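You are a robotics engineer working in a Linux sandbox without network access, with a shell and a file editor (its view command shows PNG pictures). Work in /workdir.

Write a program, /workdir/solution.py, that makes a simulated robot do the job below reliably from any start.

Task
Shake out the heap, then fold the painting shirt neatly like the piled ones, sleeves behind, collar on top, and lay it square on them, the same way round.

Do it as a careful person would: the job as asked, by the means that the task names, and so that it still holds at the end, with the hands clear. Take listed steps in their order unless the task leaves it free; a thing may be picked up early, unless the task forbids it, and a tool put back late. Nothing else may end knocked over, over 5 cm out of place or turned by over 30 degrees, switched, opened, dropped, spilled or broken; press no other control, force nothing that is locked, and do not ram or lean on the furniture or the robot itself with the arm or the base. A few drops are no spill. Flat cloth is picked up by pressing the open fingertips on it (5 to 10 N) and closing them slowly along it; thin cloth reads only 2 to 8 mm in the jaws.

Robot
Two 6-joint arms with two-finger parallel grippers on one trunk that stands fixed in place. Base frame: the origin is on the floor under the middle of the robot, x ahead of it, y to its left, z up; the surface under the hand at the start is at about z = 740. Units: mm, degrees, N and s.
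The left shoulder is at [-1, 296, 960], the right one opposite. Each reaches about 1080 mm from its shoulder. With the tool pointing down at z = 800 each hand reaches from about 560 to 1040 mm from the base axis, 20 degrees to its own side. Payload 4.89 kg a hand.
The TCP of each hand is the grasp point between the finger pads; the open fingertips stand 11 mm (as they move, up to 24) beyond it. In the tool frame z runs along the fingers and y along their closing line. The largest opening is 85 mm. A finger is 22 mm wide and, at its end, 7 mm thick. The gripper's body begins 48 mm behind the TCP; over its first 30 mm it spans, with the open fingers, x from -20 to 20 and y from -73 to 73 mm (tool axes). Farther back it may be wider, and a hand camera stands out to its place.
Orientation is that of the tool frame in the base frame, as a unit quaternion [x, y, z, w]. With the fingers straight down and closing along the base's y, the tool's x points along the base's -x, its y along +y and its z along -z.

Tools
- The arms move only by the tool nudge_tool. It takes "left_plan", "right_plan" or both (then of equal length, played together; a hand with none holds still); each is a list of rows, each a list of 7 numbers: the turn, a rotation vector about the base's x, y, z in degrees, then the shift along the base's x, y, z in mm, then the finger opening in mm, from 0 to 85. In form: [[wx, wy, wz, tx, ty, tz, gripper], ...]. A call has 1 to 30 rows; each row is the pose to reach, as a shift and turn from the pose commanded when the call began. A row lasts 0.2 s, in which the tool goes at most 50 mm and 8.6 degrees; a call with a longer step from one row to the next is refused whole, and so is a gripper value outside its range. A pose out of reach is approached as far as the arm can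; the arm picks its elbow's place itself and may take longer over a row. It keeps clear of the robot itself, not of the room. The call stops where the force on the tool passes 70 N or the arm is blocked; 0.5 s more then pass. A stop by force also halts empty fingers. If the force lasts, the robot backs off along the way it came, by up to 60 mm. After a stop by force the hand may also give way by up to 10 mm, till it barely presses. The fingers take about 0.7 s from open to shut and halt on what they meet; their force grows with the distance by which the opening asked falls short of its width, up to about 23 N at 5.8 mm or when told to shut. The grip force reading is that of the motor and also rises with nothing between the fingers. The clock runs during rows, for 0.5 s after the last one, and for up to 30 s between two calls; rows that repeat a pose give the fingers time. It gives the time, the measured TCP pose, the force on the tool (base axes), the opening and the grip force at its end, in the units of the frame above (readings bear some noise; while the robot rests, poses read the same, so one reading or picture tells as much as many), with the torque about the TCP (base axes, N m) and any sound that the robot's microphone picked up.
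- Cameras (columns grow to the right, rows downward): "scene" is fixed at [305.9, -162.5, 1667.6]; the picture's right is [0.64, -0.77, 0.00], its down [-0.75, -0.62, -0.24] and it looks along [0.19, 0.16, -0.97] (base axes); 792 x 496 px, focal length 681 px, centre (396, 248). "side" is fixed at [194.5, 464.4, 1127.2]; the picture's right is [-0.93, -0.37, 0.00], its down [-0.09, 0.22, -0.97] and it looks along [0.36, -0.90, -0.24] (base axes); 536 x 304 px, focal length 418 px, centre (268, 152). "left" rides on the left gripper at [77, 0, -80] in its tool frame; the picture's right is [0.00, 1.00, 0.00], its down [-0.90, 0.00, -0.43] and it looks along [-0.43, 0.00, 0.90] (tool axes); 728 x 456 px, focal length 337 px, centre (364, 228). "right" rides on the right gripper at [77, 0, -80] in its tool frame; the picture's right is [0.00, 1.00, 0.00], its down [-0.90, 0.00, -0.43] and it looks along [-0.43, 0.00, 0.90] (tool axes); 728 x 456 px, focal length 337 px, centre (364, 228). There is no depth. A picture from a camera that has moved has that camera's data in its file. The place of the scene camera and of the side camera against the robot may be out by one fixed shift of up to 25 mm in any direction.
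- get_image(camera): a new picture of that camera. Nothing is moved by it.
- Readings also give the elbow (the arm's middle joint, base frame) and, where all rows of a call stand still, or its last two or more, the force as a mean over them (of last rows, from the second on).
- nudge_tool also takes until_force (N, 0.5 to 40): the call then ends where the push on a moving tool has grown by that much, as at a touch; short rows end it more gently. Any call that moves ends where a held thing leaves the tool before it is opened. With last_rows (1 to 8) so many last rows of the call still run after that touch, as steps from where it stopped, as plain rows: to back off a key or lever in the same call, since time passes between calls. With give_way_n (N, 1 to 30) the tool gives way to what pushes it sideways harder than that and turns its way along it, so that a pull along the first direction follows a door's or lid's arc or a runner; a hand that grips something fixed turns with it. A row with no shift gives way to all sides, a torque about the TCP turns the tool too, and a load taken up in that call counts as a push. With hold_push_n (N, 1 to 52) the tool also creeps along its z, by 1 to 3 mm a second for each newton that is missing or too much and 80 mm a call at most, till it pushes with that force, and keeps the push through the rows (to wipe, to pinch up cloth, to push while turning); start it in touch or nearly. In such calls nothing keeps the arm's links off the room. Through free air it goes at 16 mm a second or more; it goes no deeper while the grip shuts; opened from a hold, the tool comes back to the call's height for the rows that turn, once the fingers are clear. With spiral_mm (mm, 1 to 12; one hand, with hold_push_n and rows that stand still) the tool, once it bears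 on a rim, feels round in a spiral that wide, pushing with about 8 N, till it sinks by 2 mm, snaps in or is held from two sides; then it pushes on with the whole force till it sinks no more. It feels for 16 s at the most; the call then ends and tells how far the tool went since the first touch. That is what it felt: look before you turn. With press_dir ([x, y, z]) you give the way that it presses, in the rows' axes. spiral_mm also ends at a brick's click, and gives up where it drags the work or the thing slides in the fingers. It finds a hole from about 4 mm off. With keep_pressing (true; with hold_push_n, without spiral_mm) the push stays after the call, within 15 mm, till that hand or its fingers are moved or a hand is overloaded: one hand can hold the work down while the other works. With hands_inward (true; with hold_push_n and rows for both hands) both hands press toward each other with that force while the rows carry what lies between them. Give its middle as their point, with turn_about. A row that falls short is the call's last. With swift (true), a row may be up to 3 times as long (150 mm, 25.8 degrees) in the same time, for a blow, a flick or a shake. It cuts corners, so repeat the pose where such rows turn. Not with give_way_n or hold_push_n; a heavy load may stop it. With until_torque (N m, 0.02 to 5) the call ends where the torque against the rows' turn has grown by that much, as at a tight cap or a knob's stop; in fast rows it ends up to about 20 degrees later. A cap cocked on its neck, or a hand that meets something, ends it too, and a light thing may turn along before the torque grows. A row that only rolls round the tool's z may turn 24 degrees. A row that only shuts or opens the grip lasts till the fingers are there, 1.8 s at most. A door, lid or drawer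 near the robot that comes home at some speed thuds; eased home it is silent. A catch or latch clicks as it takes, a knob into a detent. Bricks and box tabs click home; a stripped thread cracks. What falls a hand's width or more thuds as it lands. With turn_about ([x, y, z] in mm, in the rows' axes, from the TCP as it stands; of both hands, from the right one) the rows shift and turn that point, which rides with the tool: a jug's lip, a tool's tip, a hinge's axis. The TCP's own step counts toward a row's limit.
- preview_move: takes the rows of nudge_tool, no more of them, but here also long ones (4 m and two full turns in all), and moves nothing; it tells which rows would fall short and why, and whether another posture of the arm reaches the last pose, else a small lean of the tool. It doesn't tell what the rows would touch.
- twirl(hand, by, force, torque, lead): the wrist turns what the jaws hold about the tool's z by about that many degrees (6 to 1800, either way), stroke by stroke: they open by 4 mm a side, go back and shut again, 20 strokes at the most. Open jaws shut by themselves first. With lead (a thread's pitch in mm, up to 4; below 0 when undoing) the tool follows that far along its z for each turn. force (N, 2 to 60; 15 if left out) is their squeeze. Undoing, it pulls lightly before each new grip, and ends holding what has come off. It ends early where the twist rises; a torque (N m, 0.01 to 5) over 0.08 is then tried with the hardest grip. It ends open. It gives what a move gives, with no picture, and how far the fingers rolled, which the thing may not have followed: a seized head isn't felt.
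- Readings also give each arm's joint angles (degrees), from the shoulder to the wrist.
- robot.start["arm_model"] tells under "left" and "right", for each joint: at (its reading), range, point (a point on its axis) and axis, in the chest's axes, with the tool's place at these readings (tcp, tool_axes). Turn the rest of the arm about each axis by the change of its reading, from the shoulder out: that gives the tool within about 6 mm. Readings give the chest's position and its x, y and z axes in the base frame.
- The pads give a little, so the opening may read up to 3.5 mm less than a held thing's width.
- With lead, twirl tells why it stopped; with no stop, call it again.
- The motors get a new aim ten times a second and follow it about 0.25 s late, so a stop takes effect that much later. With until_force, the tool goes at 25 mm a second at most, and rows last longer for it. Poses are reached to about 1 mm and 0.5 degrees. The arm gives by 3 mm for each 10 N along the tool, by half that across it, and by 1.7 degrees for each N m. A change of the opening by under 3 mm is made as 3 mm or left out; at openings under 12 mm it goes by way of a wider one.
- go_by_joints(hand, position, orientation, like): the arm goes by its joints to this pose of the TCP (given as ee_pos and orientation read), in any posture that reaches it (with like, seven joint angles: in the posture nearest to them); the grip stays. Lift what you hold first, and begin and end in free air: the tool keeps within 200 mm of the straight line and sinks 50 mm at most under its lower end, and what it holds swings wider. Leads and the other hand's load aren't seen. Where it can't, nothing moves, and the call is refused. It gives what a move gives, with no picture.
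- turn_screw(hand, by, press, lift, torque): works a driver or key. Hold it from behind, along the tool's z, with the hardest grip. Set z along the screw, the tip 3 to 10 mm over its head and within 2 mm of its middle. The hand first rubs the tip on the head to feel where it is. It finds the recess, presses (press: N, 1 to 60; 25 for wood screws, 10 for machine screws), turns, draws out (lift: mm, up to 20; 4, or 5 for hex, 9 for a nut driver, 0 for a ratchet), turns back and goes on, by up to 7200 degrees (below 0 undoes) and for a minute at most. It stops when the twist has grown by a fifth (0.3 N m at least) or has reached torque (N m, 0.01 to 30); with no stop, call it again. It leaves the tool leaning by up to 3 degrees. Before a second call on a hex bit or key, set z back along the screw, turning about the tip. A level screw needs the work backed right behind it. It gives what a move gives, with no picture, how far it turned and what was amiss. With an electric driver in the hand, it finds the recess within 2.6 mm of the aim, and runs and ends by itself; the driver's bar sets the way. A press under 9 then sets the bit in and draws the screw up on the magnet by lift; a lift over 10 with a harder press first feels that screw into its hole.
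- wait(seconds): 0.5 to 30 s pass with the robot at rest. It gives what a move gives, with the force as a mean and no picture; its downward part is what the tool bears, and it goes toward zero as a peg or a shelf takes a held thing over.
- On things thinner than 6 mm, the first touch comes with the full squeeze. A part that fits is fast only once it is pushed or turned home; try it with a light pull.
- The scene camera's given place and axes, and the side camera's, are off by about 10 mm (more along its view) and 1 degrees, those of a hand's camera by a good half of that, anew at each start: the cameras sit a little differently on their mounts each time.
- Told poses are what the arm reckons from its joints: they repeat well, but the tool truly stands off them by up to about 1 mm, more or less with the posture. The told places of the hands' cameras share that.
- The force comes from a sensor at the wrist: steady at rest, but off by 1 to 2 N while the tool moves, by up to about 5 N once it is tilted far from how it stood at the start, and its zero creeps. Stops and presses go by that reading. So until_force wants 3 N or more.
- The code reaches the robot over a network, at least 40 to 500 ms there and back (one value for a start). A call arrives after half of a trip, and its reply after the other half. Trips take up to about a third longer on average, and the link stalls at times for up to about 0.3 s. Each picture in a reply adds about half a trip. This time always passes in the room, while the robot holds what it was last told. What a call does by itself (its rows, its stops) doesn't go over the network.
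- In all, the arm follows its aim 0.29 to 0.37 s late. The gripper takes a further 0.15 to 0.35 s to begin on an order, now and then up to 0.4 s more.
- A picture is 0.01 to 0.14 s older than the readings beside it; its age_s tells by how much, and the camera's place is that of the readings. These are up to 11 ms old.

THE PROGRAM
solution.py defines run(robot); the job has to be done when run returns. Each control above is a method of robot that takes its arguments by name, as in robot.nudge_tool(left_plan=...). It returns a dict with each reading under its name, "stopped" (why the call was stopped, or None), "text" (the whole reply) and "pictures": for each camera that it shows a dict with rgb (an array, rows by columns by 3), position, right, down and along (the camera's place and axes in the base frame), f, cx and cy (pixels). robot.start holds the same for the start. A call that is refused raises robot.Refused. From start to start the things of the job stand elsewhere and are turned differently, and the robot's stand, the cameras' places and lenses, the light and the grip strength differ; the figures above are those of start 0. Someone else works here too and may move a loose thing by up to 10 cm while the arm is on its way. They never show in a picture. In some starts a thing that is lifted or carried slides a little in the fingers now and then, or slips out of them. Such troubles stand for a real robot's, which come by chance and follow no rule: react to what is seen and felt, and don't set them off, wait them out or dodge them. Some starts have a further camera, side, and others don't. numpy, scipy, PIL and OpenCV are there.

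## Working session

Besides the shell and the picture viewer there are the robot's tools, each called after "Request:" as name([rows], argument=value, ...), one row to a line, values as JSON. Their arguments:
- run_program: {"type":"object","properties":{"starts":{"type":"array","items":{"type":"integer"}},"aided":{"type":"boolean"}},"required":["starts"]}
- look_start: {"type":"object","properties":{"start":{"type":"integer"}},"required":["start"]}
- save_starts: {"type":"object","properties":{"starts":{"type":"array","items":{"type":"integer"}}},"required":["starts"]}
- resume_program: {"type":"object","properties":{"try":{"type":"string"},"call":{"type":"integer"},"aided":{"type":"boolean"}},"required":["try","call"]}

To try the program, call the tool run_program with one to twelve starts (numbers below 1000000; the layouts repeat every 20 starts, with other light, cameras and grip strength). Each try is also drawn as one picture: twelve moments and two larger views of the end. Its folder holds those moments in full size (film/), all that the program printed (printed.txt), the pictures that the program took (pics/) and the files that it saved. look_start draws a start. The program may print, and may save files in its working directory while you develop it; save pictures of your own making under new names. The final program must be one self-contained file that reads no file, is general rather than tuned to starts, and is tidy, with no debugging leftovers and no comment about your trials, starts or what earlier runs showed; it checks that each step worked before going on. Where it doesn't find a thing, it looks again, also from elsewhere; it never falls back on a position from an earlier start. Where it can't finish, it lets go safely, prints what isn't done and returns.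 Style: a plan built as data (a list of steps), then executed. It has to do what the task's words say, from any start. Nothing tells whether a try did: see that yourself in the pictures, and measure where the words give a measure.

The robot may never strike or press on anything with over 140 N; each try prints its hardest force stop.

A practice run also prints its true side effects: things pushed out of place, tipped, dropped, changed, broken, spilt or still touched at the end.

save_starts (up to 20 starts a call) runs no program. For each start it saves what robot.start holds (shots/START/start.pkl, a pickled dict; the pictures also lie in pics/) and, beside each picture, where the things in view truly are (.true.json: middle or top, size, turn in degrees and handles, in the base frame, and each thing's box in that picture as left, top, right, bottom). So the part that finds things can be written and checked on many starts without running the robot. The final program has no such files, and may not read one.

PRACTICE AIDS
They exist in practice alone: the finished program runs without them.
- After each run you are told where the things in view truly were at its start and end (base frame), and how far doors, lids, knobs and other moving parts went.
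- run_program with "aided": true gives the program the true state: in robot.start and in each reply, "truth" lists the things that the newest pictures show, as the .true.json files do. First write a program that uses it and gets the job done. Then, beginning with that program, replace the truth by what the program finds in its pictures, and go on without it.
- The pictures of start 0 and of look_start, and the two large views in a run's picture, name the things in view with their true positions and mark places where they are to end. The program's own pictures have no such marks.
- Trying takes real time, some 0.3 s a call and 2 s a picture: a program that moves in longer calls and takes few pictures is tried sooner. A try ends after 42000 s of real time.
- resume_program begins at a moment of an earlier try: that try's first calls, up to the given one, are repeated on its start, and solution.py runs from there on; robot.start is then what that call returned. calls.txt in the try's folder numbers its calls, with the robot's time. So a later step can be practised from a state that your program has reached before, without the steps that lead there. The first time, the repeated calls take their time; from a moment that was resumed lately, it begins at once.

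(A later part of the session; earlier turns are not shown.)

```bash
cd /workdir && ls && wc -l main.py && diff main.py solution.py && sed -n 1,420p main.py
```

```text
base.py
exp.py
exp_pinch.py
exp_prev.py
eye.py
fold.py
geo.py
kin.py
last.py
lib.py
main.py
main_v1.py
main_v2.py
main_v3.py
mock.py
mock3.py
montage.py
pics
rep.py
runs
shape.py
sheet.py
shots
solution.py
start0
t_carry.py
t_carry2.py
t_dry.py
t_dry2.py
t_hem.py
t_reach.py
tmp
1113 main.py
"""Shake out a heaped T-shirt, fold it like the piled ones and lay it on them.

Lengths are in mm and angles in degrees, in the robot's base frame.
"""
from contextlib import suppress

import cv2
import numpy as np
from scipy import ndimage
from scipy.optimize import least_squares
from scipy.spatial.transform import Rotation

HANDS = ('left', 'right')
SIDE = {'left': 1, 'right': -1}
CAMERAS_OUT = {'left': -90, 'right': 90}    # yaws of two hands side by side that close along x
X, Y, Z = np.eye(3)
AHEAD = X[:2]
DOWN = Rotation.from_quat([0, 1, 0, 0])
TABLE = 741.0                       # height of the table top
TIP = 24.0                          # shut fingertips beyond the TCP
CAMERA = np.array([77, 0, -80 - TIP])   # hand camera from the fingertips, tool axes

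# The garment. u runs from the tips of the neck toward the hem, v across from the middle.
LENGTH, HEM_WIDTH = 437, 312
FOLDED_LENGTH, FOLDED_WIDTH = 229, 189
DOTS_U = 155.5                      # the row of dots in the print
DOTS = ('pink', 'green', 'red', 'blue')     # from the wearer's right to left

MAP_ORIGIN, MAP_SIZE = np.array([100., -950.]), (950, 1500)
HEM_X = 718                         # both arms reach all of a shirt whose hem lies here


class Trouble(Exception):
    """A step did not work out."""


class Missed(Trouble):
    """The fingers shut without the cloth, which lies as it lay."""


_log = None  #DEV
def log(*a):  #DEV
    global _log  #DEV
    _log = _log or open('log.txt', 'w')  #DEV
    print(*[np.round(x, 1).tolist() if isinstance(x, (np.ndarray, np.floating, float)) else x for x in a], file=_log, flush=True)  #DEV
# ---------------------------------------------------------------- plane geometry

def unit(v):
    return np.asarray(v, float) / np.linalg.norm(v)


def perp(v):
    """v turned a quarter turn to the left."""
    return np.array([-v[1], v[0]])


def heading(v):
    return np.degrees(np.arctan2(v[1], v[0]))


def toward(angle):
    return np.array([np.cos(np.radians(angle)), np.sin(np.radians(angle))])


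def wrap(angle, about=0, period=360):
    return (angle - about + period / 2) % period - period / 2 + about


class Frame:
    """Places (u, v) on a shirt whose collar points along `up`; v grows to the robot's left."""

    def __init__(self, origin, up):
        self.origin, self.up = origin, unit(up)
        self.across = perp(self.up) * np.sign(self.up[0])

    def at(self, u, v):
        return self.origin - self.up * u + self.across * v

    def of(self, points):
        return np.stack([(self.origin - points) @ self.up, (points - self.origin) @ self.across], -1)

    def slid(self, distance, turn):
        """The frame of a pile that has slid to the left, turning as much of `turn` as so long a push can give."""
        turn = np.clip(turn, -abs(distance) / 5.5, abs(distance) / 5.5)
        middle = self.at(FOLDED_LENGTH / 2, 0) + toward(heading(self.across) + turn / 2) * distance
        up = toward(heading(self.up) + turn)
        return Frame(middle + up * FOLDED_LENGTH / 2, up)


# ---------------------------------------------------------------- hand poses
# A pose is [x, y, z of the fingertips, yaw, lean x, lean y, opening]. At yaw 0 the fingers close
# along y; the lean is a vector, in degrees, toward the side to which the hand's body tilts.

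def pose(xy, z, yaw=0, lean=(0, 0), opening=0):
    return np.array([*xy, z, yaw, *lean, opening], float)


def rotation(p):
    tilt = Rotation.from_rotvec([-p[5], p[4], 0], degrees=True)
    return tilt * Rotation.from_euler('z', p[3], degrees=True) * DOWN


def yaw_and_lean(turn, yaw_near):
    body = -turn.apply(Z)
    lean = toward(heading(body)) * np.degrees(np.arccos(np.clip(body[2], -1, 1)))
    upright = Rotation.from_rotvec([lean[1], -lean[0], 0], degrees=True) * turn * DOWN.inv()
    return wrap(upright.as_rotvec(degrees=True)[2], yaw_near), lean


def changed(p, shift=(0, 0), rise=0, xy=None, z=None, yaw=None, lean=None, opening=None):
    q = p.copy()
    q[:3] += [*shift, rise]
    for part, value in ((slice(0, 2), xy), (2, z), (3, yaw), (slice(4, 6), lean), (6, opening)):
        if value is not None:
            q[part] = value
    return q


def undercut(p):
    """How far the lowest corner of the fingers lies below the pose's point."""
    turn = rotation(p)
    return 11 * abs(turn.apply(X)[2]) + (p[6] / 2 + 3) * abs(turn.apply(Y)[2])


def edge_pose(xy, z, out, lean, yaw_near, opening=0):
    """A hand that leans toward `out` and closes along it, as for taking an edge."""
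    return pose(xy, z, wrap(heading(out) + 90, yaw_near, 180), out * lean, opening)


def steep(p):
    """Steep fingers jam if they slide or shut while they press on the bare table."""
    return np.linalg.norm(p[4:6]) < 29


def run_up(p, slide):
    """From where a hand slides in under an edge."""
    return toward(heading(p[4:6])) * (0 if steep(p) else slide)


def shutting_way(p):
    """Fingers grow longer as they shut, so steep ones are first lifted just clear of what they press on."""
    lift = max(1.5, LIFT - undercut(p) + undercut(changed(p, opening=0))) if steep(p) else 0
    return [changed(p, rise=lift)] * 2 + [changed(p, rise=lift, opening=0)]
LIFT = 3  #DEV


def holding_pose(hand, xy, z, forward, pitch=0, splay=0, rolls=CAMERAS_OUT):
    """One of two hands that hold an edge side by side, pitched toward `forward` and splayed outward."""
    turn = Rotation.from_euler('ZYX', [heading(forward), pitch, -SIDE[hand] * splay], degrees=True)
    turn = turn * Rotation.from_euler('z', rolls[hand], degrees=True) * DOWN
    return pose(xy, z, *yaw_and_lean(turn, heading(forward) + rolls[hand]))


def abreast(middle, z, width, rolls, forward=AHEAD, pitch=0):
    return {h: holding_pose(h, middle + perp(forward) * SIDE[h] * width / 2, z, forward, pitch, 0, rolls)
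            for h in HANDS}


def rolls_for(first_turn, last_turn=0):
    """Which way round the hands take an edge, so that their wrists can follow as the pair turns."""
    mean = (first_turn + last_turn) / 2
    return CAMERAS_OUT if abs(mean) < 20 else dict.fromkeys(HANDS, -90 * np.sign(mean))


def one_after_another(*stages):
    return {h: [stage[h] for stage in stages] for h in stages[0]}


def nearer_in_line(poses):
    """The hand that is nearer the robot, if the other one stands beyond it."""
    dx, dy = poses['left'][:2] - poses['right'][:2]
    return ('right' if dx > 0 else 'left') if abs(dx) > abs(dy) else None


def eye_pose(place, yaw=0, lean=(0, 0)):
    """The pose that puts the hand's camera at `place`."""
    p = pose(place[:2], place[2], yaw, lean, 85)
    p[:3] -= rotation(p).apply(CAMERA)
    return p


def arch(start, end, height):
    """The way of an edge that is folded over."""
    shares = (.33, .62, .9, 1, .9, .62, .33, 0)
    return [changed(start + (end - start) * i / 8, rise=height * share) for i, share in enumerate(shares, 1)]


def release_way(p):
    """Open, draw the fingers off the cloth the way they lean, and lift them."""
    q = changed(p, opening=24)
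    q[2] += undercut(q) - undercut(p)
    return [q, q, q] + [changed(q, q[4:6] * .65, rise, lean=q[4:6] * [share, 1]) for rise, share in ((6, 1), (40, .8), (90, .6))]


def with_release(ways):
    return {h: way + release_way(way[-1])[3:] for h, way in ways.items()}


PARKED = {'left': pose((430, 370), 980, opening=85), 'right': pose((430, -420), 1000, opening=85)}


# ---------------------------------------------------------------- the arms

class Arms:
    """Moves the hands along ways: {hand: pose or list of poses}."""

    def __init__(self, robot):
        self.robot, self.reading = robot, robot.start
        self.opening = {h: 0 if self.width(h) < 11 else min(85, self.width(h)) for h in HANDS}

    def width(self, hand):
        return self.reading[hand + '_grip_width']

    def pose(self, hand):
        turn = Rotation.from_quat(self.reading[hand + '_orientation'])
        joints = self.reading[hand + '_joint angles']
        tip = self.reading[hand + '_ee_pos'] + turn.apply(Z) * TIP
        return pose(tip[:2], tip[2], *yaw_and_lean(turn, SIDE[hand] * (joints[6] - joints[0])), self.opening[hand])

    def gap(self):
        return np.linalg.norm(self.pose('left')[:2] - self.pose('right')[:2])

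    def plans(self, ways):
        plans = {}
        for hand, way in ways.items():
            back = Rotation.from_quat(self.reading[hand + '_orientation']).inv()
            plans[hand + '_plan'] = [
                [*(rotation(p) * back).as_rotvec(degrees=True).tolist(),
                 *(p[:3] - rotation(p).apply(Z) * TIP - self.reading[hand + '_ee_pos']).tolist(), float(p[6])]
                for p in np.atleast_2d(way)]
        return plans

    def rows(self, ways, step, turn):
        """The ways cut into rows that are no longer than step and turn."""
        ways = np.stack([np.r_[[self.pose(h)], np.atleast_2d(way)] for h, way in ways.items()], 1)
        rows = []
        for start, end in zip(ways, ways[1:]):
            change = end - start
            angle = np.linalg.norm(change[:, 3:6], axis=1)
            length = np.linalg.norm(change[:, :3], axis=1) + np.radians(angle) * TIP
            count = int(np.ceil(max(1, length.max() / step, angle.max() / turn)))
            rows += [np.c_[(start + change * i / count)[:, :6], end[:, 6]] for i in range(1, count + 1)]
        return np.array(rows)

    def move(self, ways, step=45, turn=8, rest=0, **options):
        """Follow the ways. True if until_force ended the move; any other stop is Trouble."""
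        rows = self.rows(ways, step, turn)
        rows = np.r_[rows, np.repeat(rows[-1:], rest, 0)]
        calls = max(np.ceil(len(rows) / 30), np.ceil(np.ptp(rows[..., 3], axis=0).max() / 140))
        for part in np.array_split(rows, calls):
            ways = dict(zip(ways, part.swapaxes(0, 1)))
            self.reading = self.robot.nudge_tool(**self.plans(ways), **options)
            self.opening.update({h: way[-1, 6] for h, way in ways.items()})
            stopped = self.reading.get('stopped')
            if stopped and 'until_force' in options and 'as much as was asked' in stopped:
                return True
            if stopped and 'left the tool' in stopped and all(self.opening[h] for h in ways):
                self.say('STUCK')  #DEV
                self.move({h: way[-1] for h, way in ways.items()})      # cloth only clung to open fingers
            elif stopped:
                self.say('STOPPED')  #DEV
                raise Trouble(stopped)
            for hand, way in ways.items():
                miss = self.pose(hand) - way[-1]
                if 'hold_push_n' not in options and max(np.linalg.norm(miss[:3]) / 2, np.linalg.norm(miss[3:6])) > 6:
                    self.say('SHORT'); log(way[-1], self.reading['text'][-900:])  #DEV
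                    raise Trouble(f'the {hand} hand fell short')
        return False

    def fly(self, **ways):
        """A quick move of empty hands."""
        self.move(ways, step=80, turn=20, rest=1, swift=True)

    def reaches(self, ways):
        text = self.robot.preview_move(**self.plans(ways))['text']
        if 'short' in text: log('   preview', text[:150])  #DEV
        return 'short' not in text

    def first_in_reach(self, choices, ways_of):
        for choice in choices:
            if self.reaches(ways_of(choice)):
                log('   choice', choice)  #DEV
                return choice
        raise Trouble('the cloth is out of reach')

    def pinch(self, grips, slide, least):
        """Press the open fingers down `slide` mm short of grips, slide them there and shut them on `least` mm or more."""
        self.move({h: [changed(p, run_up(p, slide), undercut(p) + rise) for rise in (35, 4)] for h, p in grips.items()})
        ways = {h: [changed(self.pose(h), -run_up(p, slide) * share) for share in (0, 0, 0, .33, .67, 1)]
                for h, p in grips.items()}
        if any(map(steep, grips.values())):
            self.move(ways, rest=4, hold_push_n=5, press_dir=[0, 0, -1])
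            log('      settled', *[f"{self.pose(h)[2]:.1f} {self.reading[h+'_wrist_force'][2]}" for h in grips])  #DEV
            self.move({h: shutting_way(self.pose(h)) for h in grips}, rest=2)
        else:
            self.move({h: way + [changed(way[-1], opening=0)] for h, way in ways.items()}, hold_push_n=7, press_dir=[0, 0, -1])
        self.say('pinched')  #DEV
        if min(map(self.width, grips)) < least:
            raise Missed('the fingers missed the cloth')

    def holding(self):
        return [h for h in HANDS if self.opening[h] == 0 and self.width(h) > .5]

    def check_hold(self, least=.6):
        if min(map(self.width, HANDS)) < least:
            raise Trouble('the cloth slipped out of the fingers')

    def release(self, hands=HANDS):
        if min(self.pose(h)[2] for h in hands) < TABLE + 7:
            self.move({h: changed(self.pose(h), rise=7) for h in hands})
        self.move({h: release_way(self.pose(h)) for h in hands})

    def picture(self):
        reply = self.robot.get_image(camera='right')
        for t in reply.get('truth') or []:  #DEV
            if 'own_corners' in t and t['top_z'] != 851: log('   truth', *[np.array(t[k]).astype(int).tolist() for k in ('own_corners', 'neck')], t['lies_open'], t['top_z'])  #DEV
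        return reply['pictures']['right']
    def say(self, tag):  #DEV
        l = self.reading  #DEV
        log(f"[{tag}] t={l['time']} {(l.get('stopped') or '')[:90]}", *[f"{h[0]}:{np.round(self.pose(h)[:6]).astype(int).tolist()} F{l[h+'_wrist_force']} g{self.width(h)}" for h in HANDS])  #DEV


# ---------------------------------------------------------------- seeing

def camera(picture, mount):
    """Place and axes of the camera; mount is the error of the told ones (shift, then turn)."""
    axes = np.array([picture[k] for k in ('right', 'down', 'along')], float).T
    return picture['position'] + axes @ mount[:3], axes @ Rotation.from_rotvec(mount[3:], degrees=True).as_matrix()


def lens(picture):
    return np.array([[picture['f'], 0, picture['cx'] - .5], [0, picture['f'], picture['cy'] - .5], [0, 0, 1]])


def project(picture, mount, points):
    place, axes = camera(picture, mount)
    rays = (points - place) @ axes @ lens(picture).T
    return rays[..., :2] / rays[..., 2:]


def fit_mount(sights, points):
    """The mount error and the points' places that best explain (picture, pixels) pairs."""
    def misfit(v):
        pixels = [(project(picture, v[:6], v[6:].reshape(-1, 3)) - seen).ravel() for picture, seen in sights]
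        return np.r_[np.concatenate(pixels) / .5, v[:3] / 6, v[3:6] / .6]

    fit = least_squares(misfit, np.r_[np.zeros(6), points.ravel()], loss='soft_l1')
    return fit.x[:6], fit.x[6:].reshape(-1, 3), np.sqrt(np.mean(fit.fun[:-6] ** 2)) * .5


def disc(radius):
    return cv2.getStructuringElement(cv2.MORPH_ELLIPSE, (2 * radius + 1, 2 * radius + 1))


class TopView:
    """Pictures redrawn as seen from straight above, a cell for each millimetre, for things at height z."""

    def __init__(self, mount, z):
        self.mount, self.z = mount, z
        self.rgb = np.zeros((*MAP_SIZE[::-1], 3), np.float32)
        self.seen = np.zeros(MAP_SIZE[::-1], bool)

    def add(self, picture, leave_out=None):
        """Fill the cells not seen so far; leave_out gives the corners of a body to be ignored."""
        place, axes = camera(picture, self.mount)
        to_pixels = lens(picture) @ axes.T @ np.c_[X, Y, np.r_[MAP_ORIGIN, self.z] - place]

        def redraw(image):
            return cv2.warpPerspective(image, to_pixels, MAP_SIZE, flags=cv2.INTER_LINEAR | cv2.WARP_INVERSE_MAP)

        rgb = np.array(picture['rgb'], np.float32)[..., :3]
        grey = (rgb.min(2) > .7 * rgb.max(2)) & (rgb.max(2) > 70)
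        if grey.any():
            rgb *= 180 / np.median(rgb[grey], 0)
        rgb = cv2.GaussianBlur(redraw(rgb), (0, 0), .8)
        if leave_out is not None:
            shadow = place + (leave_out - place) * (self.z - place[2]) / (leave_out[:, 2:] - place[2])
            cv2.fillConvexPoly(rgb, cv2.convexHull((shadow[:, :2] - MAP_ORIGIN).astype(np.int32)), (180, 180, 180))
        rows, columns = np.indices(grey.shape)
        right, down = (columns - picture['cx']) / picture['f'], (rows - picture['cy']) / picture['f']
        past_fingers = (down < .09) | ((abs(right) < .2) & (down < .55))
        new = (cv2.erode(redraw(past_fingers.astype(np.float32)), disc(3)) > .99) & ~self.seen
        self.rgb[new] = rgb[new]
        self.seen |= new
        r, g, b = np.moveaxis(self.rgb, 2, 0)
        self.tints = {'pink': np.minimum(r - g, 3 * (b - .9 * g)) / (r + 20),
                      'green': (g - np.maximum(r, b)) / (g + 20),
                      'red': np.minimum(r - 1.6 * g, 1.5 * r - 3 * b) / (r + 20),
                      'blue': (b - np.maximum(r, g)) / (b + 20)}
        yellow = (b < .54 * r) & (g > .6 * r) & (g < 1.02 * r) & (r > 28)
        cloth = (yellow | (np.max(list(self.tints.values()), 0) > .15)).astype(np.uint8)
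        self.cloth = cv2.morphologyEx(cv2.morphologyEx(cloth, cv2.MORPH_OPEN, disc(1)), cv2.MORPH_CLOSE, disc(2))
        return self

    def outlines(self):
        """The outlines of the pieces of cloth, the largest first, anticlockwise in steps of 2 mm."""
        found = cv2.findContours(self.cloth, cv2.RETR_EXTERNAL, cv2.CHAIN_APPROX_NONE)[0]
        found = sorted((c for c in found if cv2.contourArea(c) > 4000), key=cv2.contourArea, reverse=True)
        return [evenly(c[:, 0] + MAP_ORIGIN) for c in found]

    def cut_off(self, outline):
        """The points of an outline that lie at the rim of what was seen."""
        columns, rows = (outline - MAP_ORIGIN).astype(int).T
        return outline[cv2.erode(self.seen.astype(np.uint8), disc(4))[rows, columns] == 0]

    def spots(self, tint, whole=True):
        """The middles of the dots of that tint; with whole false, also of dots that are partly hidden."""
        strength = self.tints[tint]
        labels = ndimage.label(strength > .12)[0]
        found = []
        for label, box in enumerate(ndimage.find_objects(labels), 1):
            spot = labels[box] == label
            weight = np.clip(strength[box] / np.percentile(strength[box][spot], 80) - .4, 0, .3) * spot
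            size = (weight > 0).sum()
            if (150 < size < 700 and max(spot.shape) < 1.5 * min(spot.shape)) or (not whole and 40 < size < 700):
                found.append(ndimage.center_of_mass(weight)[::-1] + MAP_ORIGIN + [box[1].start, box[0].start])
        return found

    def dot_rows(self):
        """Every complete row of the print's dots, in the order of DOTS."""
```

```bash
cd /workdir && sed -n 420,780p main.py
```

```text
        """Every complete row of the print's dots, in the order of DOTS."""
        pinks, greens, reds, blues = map(self.spots, DOTS)
        return [np.array([pink, green, red, blue])
                for blue in blues for red in reds if 20 < np.linalg.norm(red - blue) < 36
                for green in greens if np.linalg.norm(green - 2 * red + blue) < 8
                for pink in pinks if np.linalg.norm(pink - 3 * red + 2 * blue) < 12]

    def wearers_right(self, outline):
        """The way to the wearer's right on this piece of cloth, or None if its print does not show."""
        blues, reds = ([p for p in self.spots(tint, False) if depth(outline, p) > 0] for tint in ('blue', 'red'))
        pairs = [red - blue for blue in blues for red in reds if 12 < np.linalg.norm(red - blue) < 40]
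        return unit(pairs[0]) if pairs else None


def evenly(outline):
    points = ndimage.gaussian_filter1d(outline, 2, axis=0, mode='wrap')
    if cv2.contourArea(points.astype(np.float32), True) < 0:
        points = points[::-1]
    points = np.r_[points, points[:1]]
    run_length = np.r_[0, np.cumsum(np.linalg.norm(np.diff(points, axis=0), axis=1))]
    at = np.arange(0, run_length[-1], 2)
    return np.c_[np.interp(at, run_length, points[:, 0]), np.interp(at, run_length, points[:, 1])]


def depth(outline, point):
    """How far the point lies inside the outline."""
    return cv2.pointPolygonTest(outline.astype(np.float32), tuple(map(float, point)), True)


def extreme(points, way):
    """The tip of the points in that direction."""
    if not len(points):
        raise Trouble('the shirt has an unexpected shape')
    reach = points @ unit(way)
    near_tip = (reach > reach.max() - 3) & (np.linalg.norm(points - points[reach.argmax()], axis=1) < 25)
    return points[near_tip].mean(0)


def far_ends(outline):
    distances = np.linalg.norm(outline[:, None] - outline, axis=2)
    return outline[list(np.unravel_index(distances.argmax(), distances.shape))]


def other_ends(outline):
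    """For a shirt that hung slantwise by its far ends: the tip that hung lowest, and the end farther from it."""
    ends = far_ends(outline)
    way = perp(unit(ends[0] - ends[1]))
    aside = (outline - ends[0]) @ way
    tip = extreme(outline, way * np.sign(aside.max() + aside.min()))
    return [tip, max(ends, key=lambda end: np.linalg.norm(end - tip))]


def find_hem(outline):
    """Two square corners a hem's width apart with a straight edge between them; the shirt lies to their left."""
    count, span = len(outline), 15
    bend = wrap(heading((np.roll(outline, -span, 0) - outline).T) - heading((outline - np.roll(outline, span, 0)).T))
    corners = np.flatnonzero((bend > 30) & (bend >= ndimage.maximum_filter1d(bend, 2 * span + 1, mode='wrap')))
    best, hem = 3.6, None
    for i in corners:
        for j in corners:
            width = np.linalg.norm(outline[j] - outline[i])
            if not HEM_WIDTH - 65 < width < HEM_WIDTH + 40:
                continue
            inward = perp(outline[j] - outline[i]) / width
            bow = (outline[np.arange(i, i + (j - i) % count) % count] - outline[i]) @ inward
            skew = [wrap(heading(outline[(k + step) % count] - outline[k]) - heading(inward))
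                    for k, step in ((i, -35), (j, 35))]
            misfit = abs(bow).max() / 12 + np.sum(np.square(skew)) / 30 ** 2 + ((width - HEM_WIDTH) / 38) ** 2
            if misfit < best:
                best, hem = misfit, outline[[i, j]]
    log('   hem', hem if hem is not None else None, best)  #DEV
    return hem


def edge_point(outline, point, out):
    """Where the line through `point` along `out` leaves the cloth."""
    offsets = outline - point
    beside = (abs(offsets @ perp(out)) < 6) & (abs(offsets @ out) < 45)
    return point + out * (offsets[beside] @ out).max() if beside.any() else point


def neck_frame(outline, foot, up):
    """The frame from the middle of the neck to `foot`, the middle of the other end."""
    frame = Frame(foot, up)
    for _ in range(3):
        v = frame.of(outline)[:, 1]
        tips = [extreme(outline[(v * side > 5) & (v * side < 85)], frame.up + .2 * side * frame.across)
                for side in (1, -1)]
        frame = Frame(np.mean(tips, 0), np.mean(tips, 0) - foot)
    return frame


def side_edge(frame, outline, side, first, last):
    """How far out one side lies, every 10 mm from u = first to u = last."""
    u, v = frame.of(outline).T
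    return np.array([np.max(v[abs(u - at) < 5] * side, initial=0) for at in np.arange(first, last, 10)])


# ---------------------------------------------------------------- the job

LEANS = (35, 30, 25, 20, 14, 8)
BARE_PRINT = (DOTS_U, 0, 0, 0)      # u, v, turn and rise of the dots on the pile
GATHERED = 25                       # cloth that a pinch from above draws into the jaws
STACKED = 22                        # what one more shirt adds to the pile's height

# Pitch and splay of the left hand as it begins and ends laying the shirt on the pile, and the right
# hand's first pitch. The further down the list, the farther the left arm reaches.
POSTURES = (((45, 10), (42, 10), 45), ((25, 10), (42, 10), 25), ((58, 10), (42, 20), 58),
            ((45, 28), (38, 28), 45), ((45, 28), (32, 28), 25), ((45, 42), (28, 45), 45))


class Job:
    def __init__(self, robot):
        self.arms = Arms(robot)
        self.mount = np.zeros(6)
        self.pile = self.pile_top = None        # frame and height of the pile's top shirt
        self.pile_home = None                   # where the pile stood, once it has been drawn nearer
        self.top_print = BARE_PRINT             # how the uppermost row of dots lies on the pile
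        self.on_pile = False                    # whether the shirt may be lying on the pile
        self.view = self.outline = None         # the shirt as last seen
        self.shirt = self.length = None         # its frame and its length in that frame
        self.open_side = 0                      # the side that is not yet folded in, while the other is
        self.middle_y = 0
        self.rolls = CAMERAS_OUT                # which way round the hands hold the shirt
        self.misses = 0                         # pinches in a row that missed
        import os; self.n = int(os.getcwd().split('start')[-1]) if 'start' in os.getcwd() else 6  #DEV

    # -- looking

    def look(self, eye=None, z=TABLE + 4):
        """See the whole outline of the shirt, adding pictures from elsewhere as needed."""
        arms, view = self.arms, TopView(self.mount, z)
        eye = np.array((325, self.middle_y) if eye is None else eye, float)
        elsewhere = [(470, 0), (300, -250), (300, 220), (470, -300), (470, 220)]
        pile_body = np.array([[*self.pile.at(u, v), height] for u in (-20, FOLDED_LENGTH + 20)
                              for v in (-115, 115) for height in (TABLE, self.pile_top + 5)])
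        self.park_left()
        for _ in range(6):
            arms.fly(right=eye_pose(np.r_[np.clip(eye, (250, -350), (480, 220)), TABLE + 530]))
            outlines = view.add(arms.picture(), pile_body).outlines()
            cut = view.cut_off(outlines[0]) if outlines else []
            if outlines and not len(cut):
                break
            eye = cut[len(cut) // 2] - (130, 0) if outlines else elsewhere.pop() if elsewhere else eye
        if not outlines:
            raise Trouble('the shirt is not to be seen')
        self.view, self.outline = view, outlines[0]
        self.shots = getattr(self, 'shots', 0) + 1  #DEV
        cv2.imwrite(f'top{self.shots:02d}.jpg', np.clip(view.rgb[650:1250, 110:710, ::-1], 0, 255).astype(np.uint8).transpose(1, 0, 2)[::-1, ::-1])  #DEV

    def park_left(self):
        if np.linalg.norm(self.arms.pose('left')[:3] - PARKED['left'][:3]) > 20:
            self.arms.fly(left=PARKED['left'])

    def pile_dots(self, eye, near=None):
        """A picture from the pose `eye`, and the uppermost dots of the pile in it or None."""
        self.arms.fly(right=eye)
        picture, z = self.arms.picture(), (self.pile_top or TABLE + 36) + self.top_print[3]
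        rows = TopView(self.mount, z).add(picture).dot_rows()
        rows = [row for row in rows if near is None or np.linalg.norm(row.mean(0) - near) < 220]
        return picture, np.c_[min(rows, key=lambda row: row[0, 1]), [z] * 4] if rows else None

    def set_pile(self, dots):
        u, v, turn, rise = self.top_print
        up = toward(heading(dots[3] - dots[0]) + 90 - turn)
        self.pile, self.pile_top = Frame(dots[:, :2].mean(0) + up * u - perp(up) * v, up), dots[:, 2].mean() - rise
        log('   pile', self.pile.origin, heading(up), self.pile_top)  #DEV

    def view_pile(self):
        """A picture of the pile from above, and the uppermost dots in it."""
        near = self.pile.at(FOLDED_LENGTH / 2, 0)
        for aside in ((0, 0), (60, 90), (60, -90), (-50, 0)):
            x, y = near + aside
            eye = eye_pose(np.array([max(x, 350), y, self.pile_top + 470]), lean=(11, 0))
            if self.arms.reaches({'right': eye}):
                picture, dots = self.pile_dots(eye, near)
                if dots is not None:
                    return picture, dots
        raise Trouble('the print on the pile is not to be seen')

    def look_at_pile(self):
        self.set_pile(self.view_pile()[1])

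    def find_pile(self):
        """Find the pile by its print, and learn from several views of it how the hand camera sits."""
        self.park_left()
        self.mount = np.zeros(6)
        for xy in ((490, -450), (490, -620), (450, -250), (560, -450)):
            dots = self.pile_dots(pose(xy, 1120, lean=(15, 0), opening=85))[1]
            if dots is not None:
                break
        else:
            raise Trouble('the pile is not to be seen')
        sights = []
        for yaw, lean, distance, aside in (
                (0, (25, 0), 300, (50, 0)), (70, (20, 20), 260, (30, 0)), (70, (0, -12), 330, (0, 0)),
                (0, (-5, 0), 300, (0, 100)), (-60, (15, -25), 280, (40, -60)), (-60, (25, 15), 240, (0, 0)),
                (0, (45, 0), 220, (0, -60))):
            ray = rotation(pose((0, 0), 0, yaw, lean)).apply([-.2, 0, .98])
            eye = eye_pose(dots.mean(0) - ray * distance + [*aside, 0], yaw, lean)
            if self.arms.reaches({'right': eye}):
                picture, seen = self.pile_dots(eye, dots.mean(0)[:2])
                if seen is not None:
                    sights.append((picture, project(picture, self.mount, seen)))
        self.arms.fly(right=pose((490, -450), 1080, lean=(10, 0), opening=85))
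        if len(sights) < 4:
            raise Trouble('the pile was seen from too few sides')
        mount, dots, pixel_error = fit_mount(sights, dots)
        log('   mount', len(sights), np.round(mount, 2).tolist(), dots, round(pixel_error, 2))  #DEV
        if pixel_error > 1:
            raise Trouble('the views of the pile do not agree')
        self.mount = mount
        self.set_pile(dots)
        self.middle_y = max(0, max(self.pile.at(u, FOLDED_WIDTH / 2)[1] for u in (0, FOLDED_LENGTH)) + 265)

    # -- opening the shirt

    def take(self, grips_at, slide=0, least=1.4, leans=LEANS):
        """Bring both hands over grips_at(lean), with the most lean in reach, and pinch."""
        arms = self.arms
        grips = grips_at(leans[0])
        near = nearer_in_line(grips)
        ready = {h: pose((450, SIDE[h] * 230), 990, grips[h][3], opening=grips[h][6]) for h in HANDS}
        arms.fly(**ready)

        def entry(lean):
            ways = {}
            for hand, grip in grips_at(lean).items():
                short = changed(grip, run_up(grip, slide))
                above = changed(short, rise=70)
                ways[hand] = [ready[hand] if hand == near else above, above, short]
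            return ways

        lean = arms.first_in_reach(leans, entry)
        arms.fly(**{h: way[:2 if near else 1] for h, way in entry(lean).items()})
        arms.pinch(grips_at(lean), slide, least * (1 - .12 * self.misses))
        self.misses = 0

    def take_edge(self, spots, outs, yaws, least=1.4, from_above=None):
        """Take the edge of the cloth at two spots, from outside; the hand from_above pinches it instead."""
        inset = 14 + 5 * self.misses

        def grips_at(lean):
            grips = {h: edge_pose(spots[h] - outs[h] * inset, TABLE, outs[h], lean, yaws[h], 30) for h in HANDS}
            if from_above:
                grips[from_above] = changed(grips[from_above], lean=outs[from_above] * 12, opening=36)
                if self.n // 20 % 2: grips[from_above] = changed(grips[from_above], lean=outs[from_above] * 20, opening=38)  #DEV
            return grips

        self.take(grips_at, 22 + inset, least)

    def take_ends(self, ends, last_turn=0):
        """Pinch two ends of the shirt from above; ends[0] is for the left hand."""
        line = unit(ends[0] - ends[1])
        turn, inset = wrap(heading(line) - 90), 14 + 8 * self.misses
        self.rolls = rolls_for(turn, last_turn)
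        log('   ends', *ends, turn)  #DEV
        self.take(lambda lean: {h: pose(end - line * SIDE[h] * inset, TABLE + 2, turn + self.rolls[h], line * SIDE[h] * lean, 36)
                                for h, end in zip(HANDS, ends)}, leans=(12, 6, 0))

    def withdraw(self, **goals):
        """Take the hands back to their own sides, one after the other where they are in each other's way."""
        arms = self.arms
        now = {h: arms.pose(h) for h in HANDS}
        goals = {'left': PARKED['left'], 'right': pose((450, -200), 1020, opening=85), **goals}
        first = 'left' if now['left'][1] < -200 else nearer_in_line(now)
        if first:
            arms.fly(**{first: goals[first]})
        arms.fly(**goals)

    def hang_and_shake(self, height, widest):
        """Lift what both hands hold, draw it taut and shake it. Gives the width at which it is held."""
        arms, rolls, middle, z = self.arms, self.rolls, np.array([500, self.middle_y]), TABLE + height
        width = np.clip(arms.gap(), 200, widest - 30)
        arms.move({h: changed(arms.pose(h), rise=50) for h in HANDS})
        arms.move(one_after_another(*[abreast(middle, TABLE + height * share, width, rolls) for share in (.55, 1)]))
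        self.fault('hang')  #DEV
        taut = arms.move(abreast(middle, z, widest, rolls), step=10, until_force=4)
        arms.say('taut')  #DEV
        width = arms.gap() - 8 * taut
        swings = [abreast(middle + AHEAD * way * 70, z + 10 + way * 15, width, rolls) for way in (1, -1, 1, -1)]
        arms.move(one_after_another(*swings, abreast(middle, z, width, rolls)), step=148, rest=2, swift=True)
        arms.check_hold()
        return width

    def trail(self, width, start, end, first_pitch, last_pitches):
        """Lay the hanging shirt down: the hands go from start to end, each an (x, z), leaning the way they go."""
        arms, start, end = self.arms, np.array(start, float), np.array(end, float)

        def ways(last_pitch):
            stages = []
            for on, down, turned in ((0, 0, 0), (.14, .11, 0), (.77, .79, .5), (.93, .94, 1), (1, 1, 1)):
                x, z = start + (end - start) * (on, down)
                pitch = np.sign(end[0] - start[0]) * (first_pitch + (last_pitch - first_pitch) * turned)
                stages.append(abreast(np.array([x, self.middle_y]), z, width, self.rolls, AHEAD, pitch))
            return one_after_another(*stages)

        arms.move(ways(arms.first_in_reach(last_pitches, lambda pitch: with_release(ways(pitch)))))
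        arms.say('laid')  #DEV
        arms.release()
        self.withdraw()

    def shake_by_ends(self, ends):
        """Shake the shirt out by two ends and lay it down; held by its sleeves, it then shows its hem."""
        self.take_ends(ends)
        width = self.hang_and_shake(365, 520)
        self.trail(width, (685, TABLE + 365), (340, TABLE + 25), 20, (0,))

    def change_hands(self, ends):
        """Turn the shirt a quarter turn by two ends, so that each hand can take the other one. Gives these."""
        arms, middle = self.arms, np.array([520., self.middle_y])
        self.take_ends(ends, last_turn=90)
        turn = wrap(heading(ends[0] - ends[1]) - 90)
        arms.move({h: changed(arms.pose(h), rise=50) for h in HANDS})
        arms.move(one_after_another(*[
            abreast(middle, TABLE + height, 420, self.rolls, toward(turn + (90 - turn) * share))
            for share, height in ((.1, 200), (.4, 260), (.7, 260), (1, 200), (1, 20))]))
        arms.say('turned')  #DEV
        arms.release()
        self.withdraw()
        self.look(middle - (90, 0))
        return [extreme(self.outline, AHEAD * way) for way in (1, -1)]

    def lay_by_hem(self, corners, out):
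        """Hang the shirt by its hem and lay it down flat, hem away from the robot."""
        line = unit(corners[0] - corners[1])
        turn = wrap(heading(line) - 90)
        self.rolls = rolls_for(turn)
        self.take_edge({h: edge_point(self.outline, corner - line * SIDE[h] * 12, out) for h, corner in zip(HANDS, corners)},
                       dict.fromkeys(HANDS, out), {h: turn + self.rolls[h] for h in HANDS})
        width = self.hang_and_shake(LENGTH + 25, HEM_WIDTH - 20)
        self.trail(width, (HEM_X - LENGTH - 13, TABLE + LENGTH + 25), (HEM_X - 8, TABLE + 10), 0, (38, 33, 28, 22))

    def lies_ready(self, hem):
        """Whether the shirt lies spread out, face down and where it can be folded."""
        foot, up = hem.mean(0), perp(unit(hem[1] - hem[0]))
        if up @ AHEAD > -.96 or abs(foot[0] - HEM_X) > 35 or self.view.wearers_right(self.outline) is not None:
            return False
        shirt = neck_frame(self.outline, foot, up)
        length = shirt.of(edge_point(self.outline, foot, -up))[0]
        body = [side_edge(shirt, self.outline, side, 240, LENGTH - 40) for side in (1, -1)]
        sleeves = [side_edge(shirt, self.outline, side, 60, 220).max() for side in (1, -1)]
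        log('   flat?', shirt.origin, heading(shirt.up), heading(up), length, np.min(body), np.max(body), np.array(sleeves))  #DEV
        if (abs(length - LENGTH) < 20 and shirt.up @ up > np.cos(np.radians(7)) and min(sleeves) > HEM_WIDTH / 2 + 25
                and np.min(body) > HEM_WIDTH / 2 - 30 and np.max(body) < HEM_WIDTH / 2 + 20):
            self.shirt, self.length, self.open_side = shirt, length, 0
        return self.shirt is not None

    def spread_out(self):
        """Shake the shirt out by its sleeves, then by its hem, till it lies flat and face down.

        To end up the right way round on the pile, it must hang with the wearer's right in the left hand.
        """
        self.shirt, shaken = None, False
        for _ in range(12):
            self.look()
            self.on_pile = False
            hem = find_hem(self.outline)
            if hem is None:
                self.look(self.outline.mean(0) - (60, 0))
                ends = other_ends(self.outline) if shaken else far_ends(self.outline)
```

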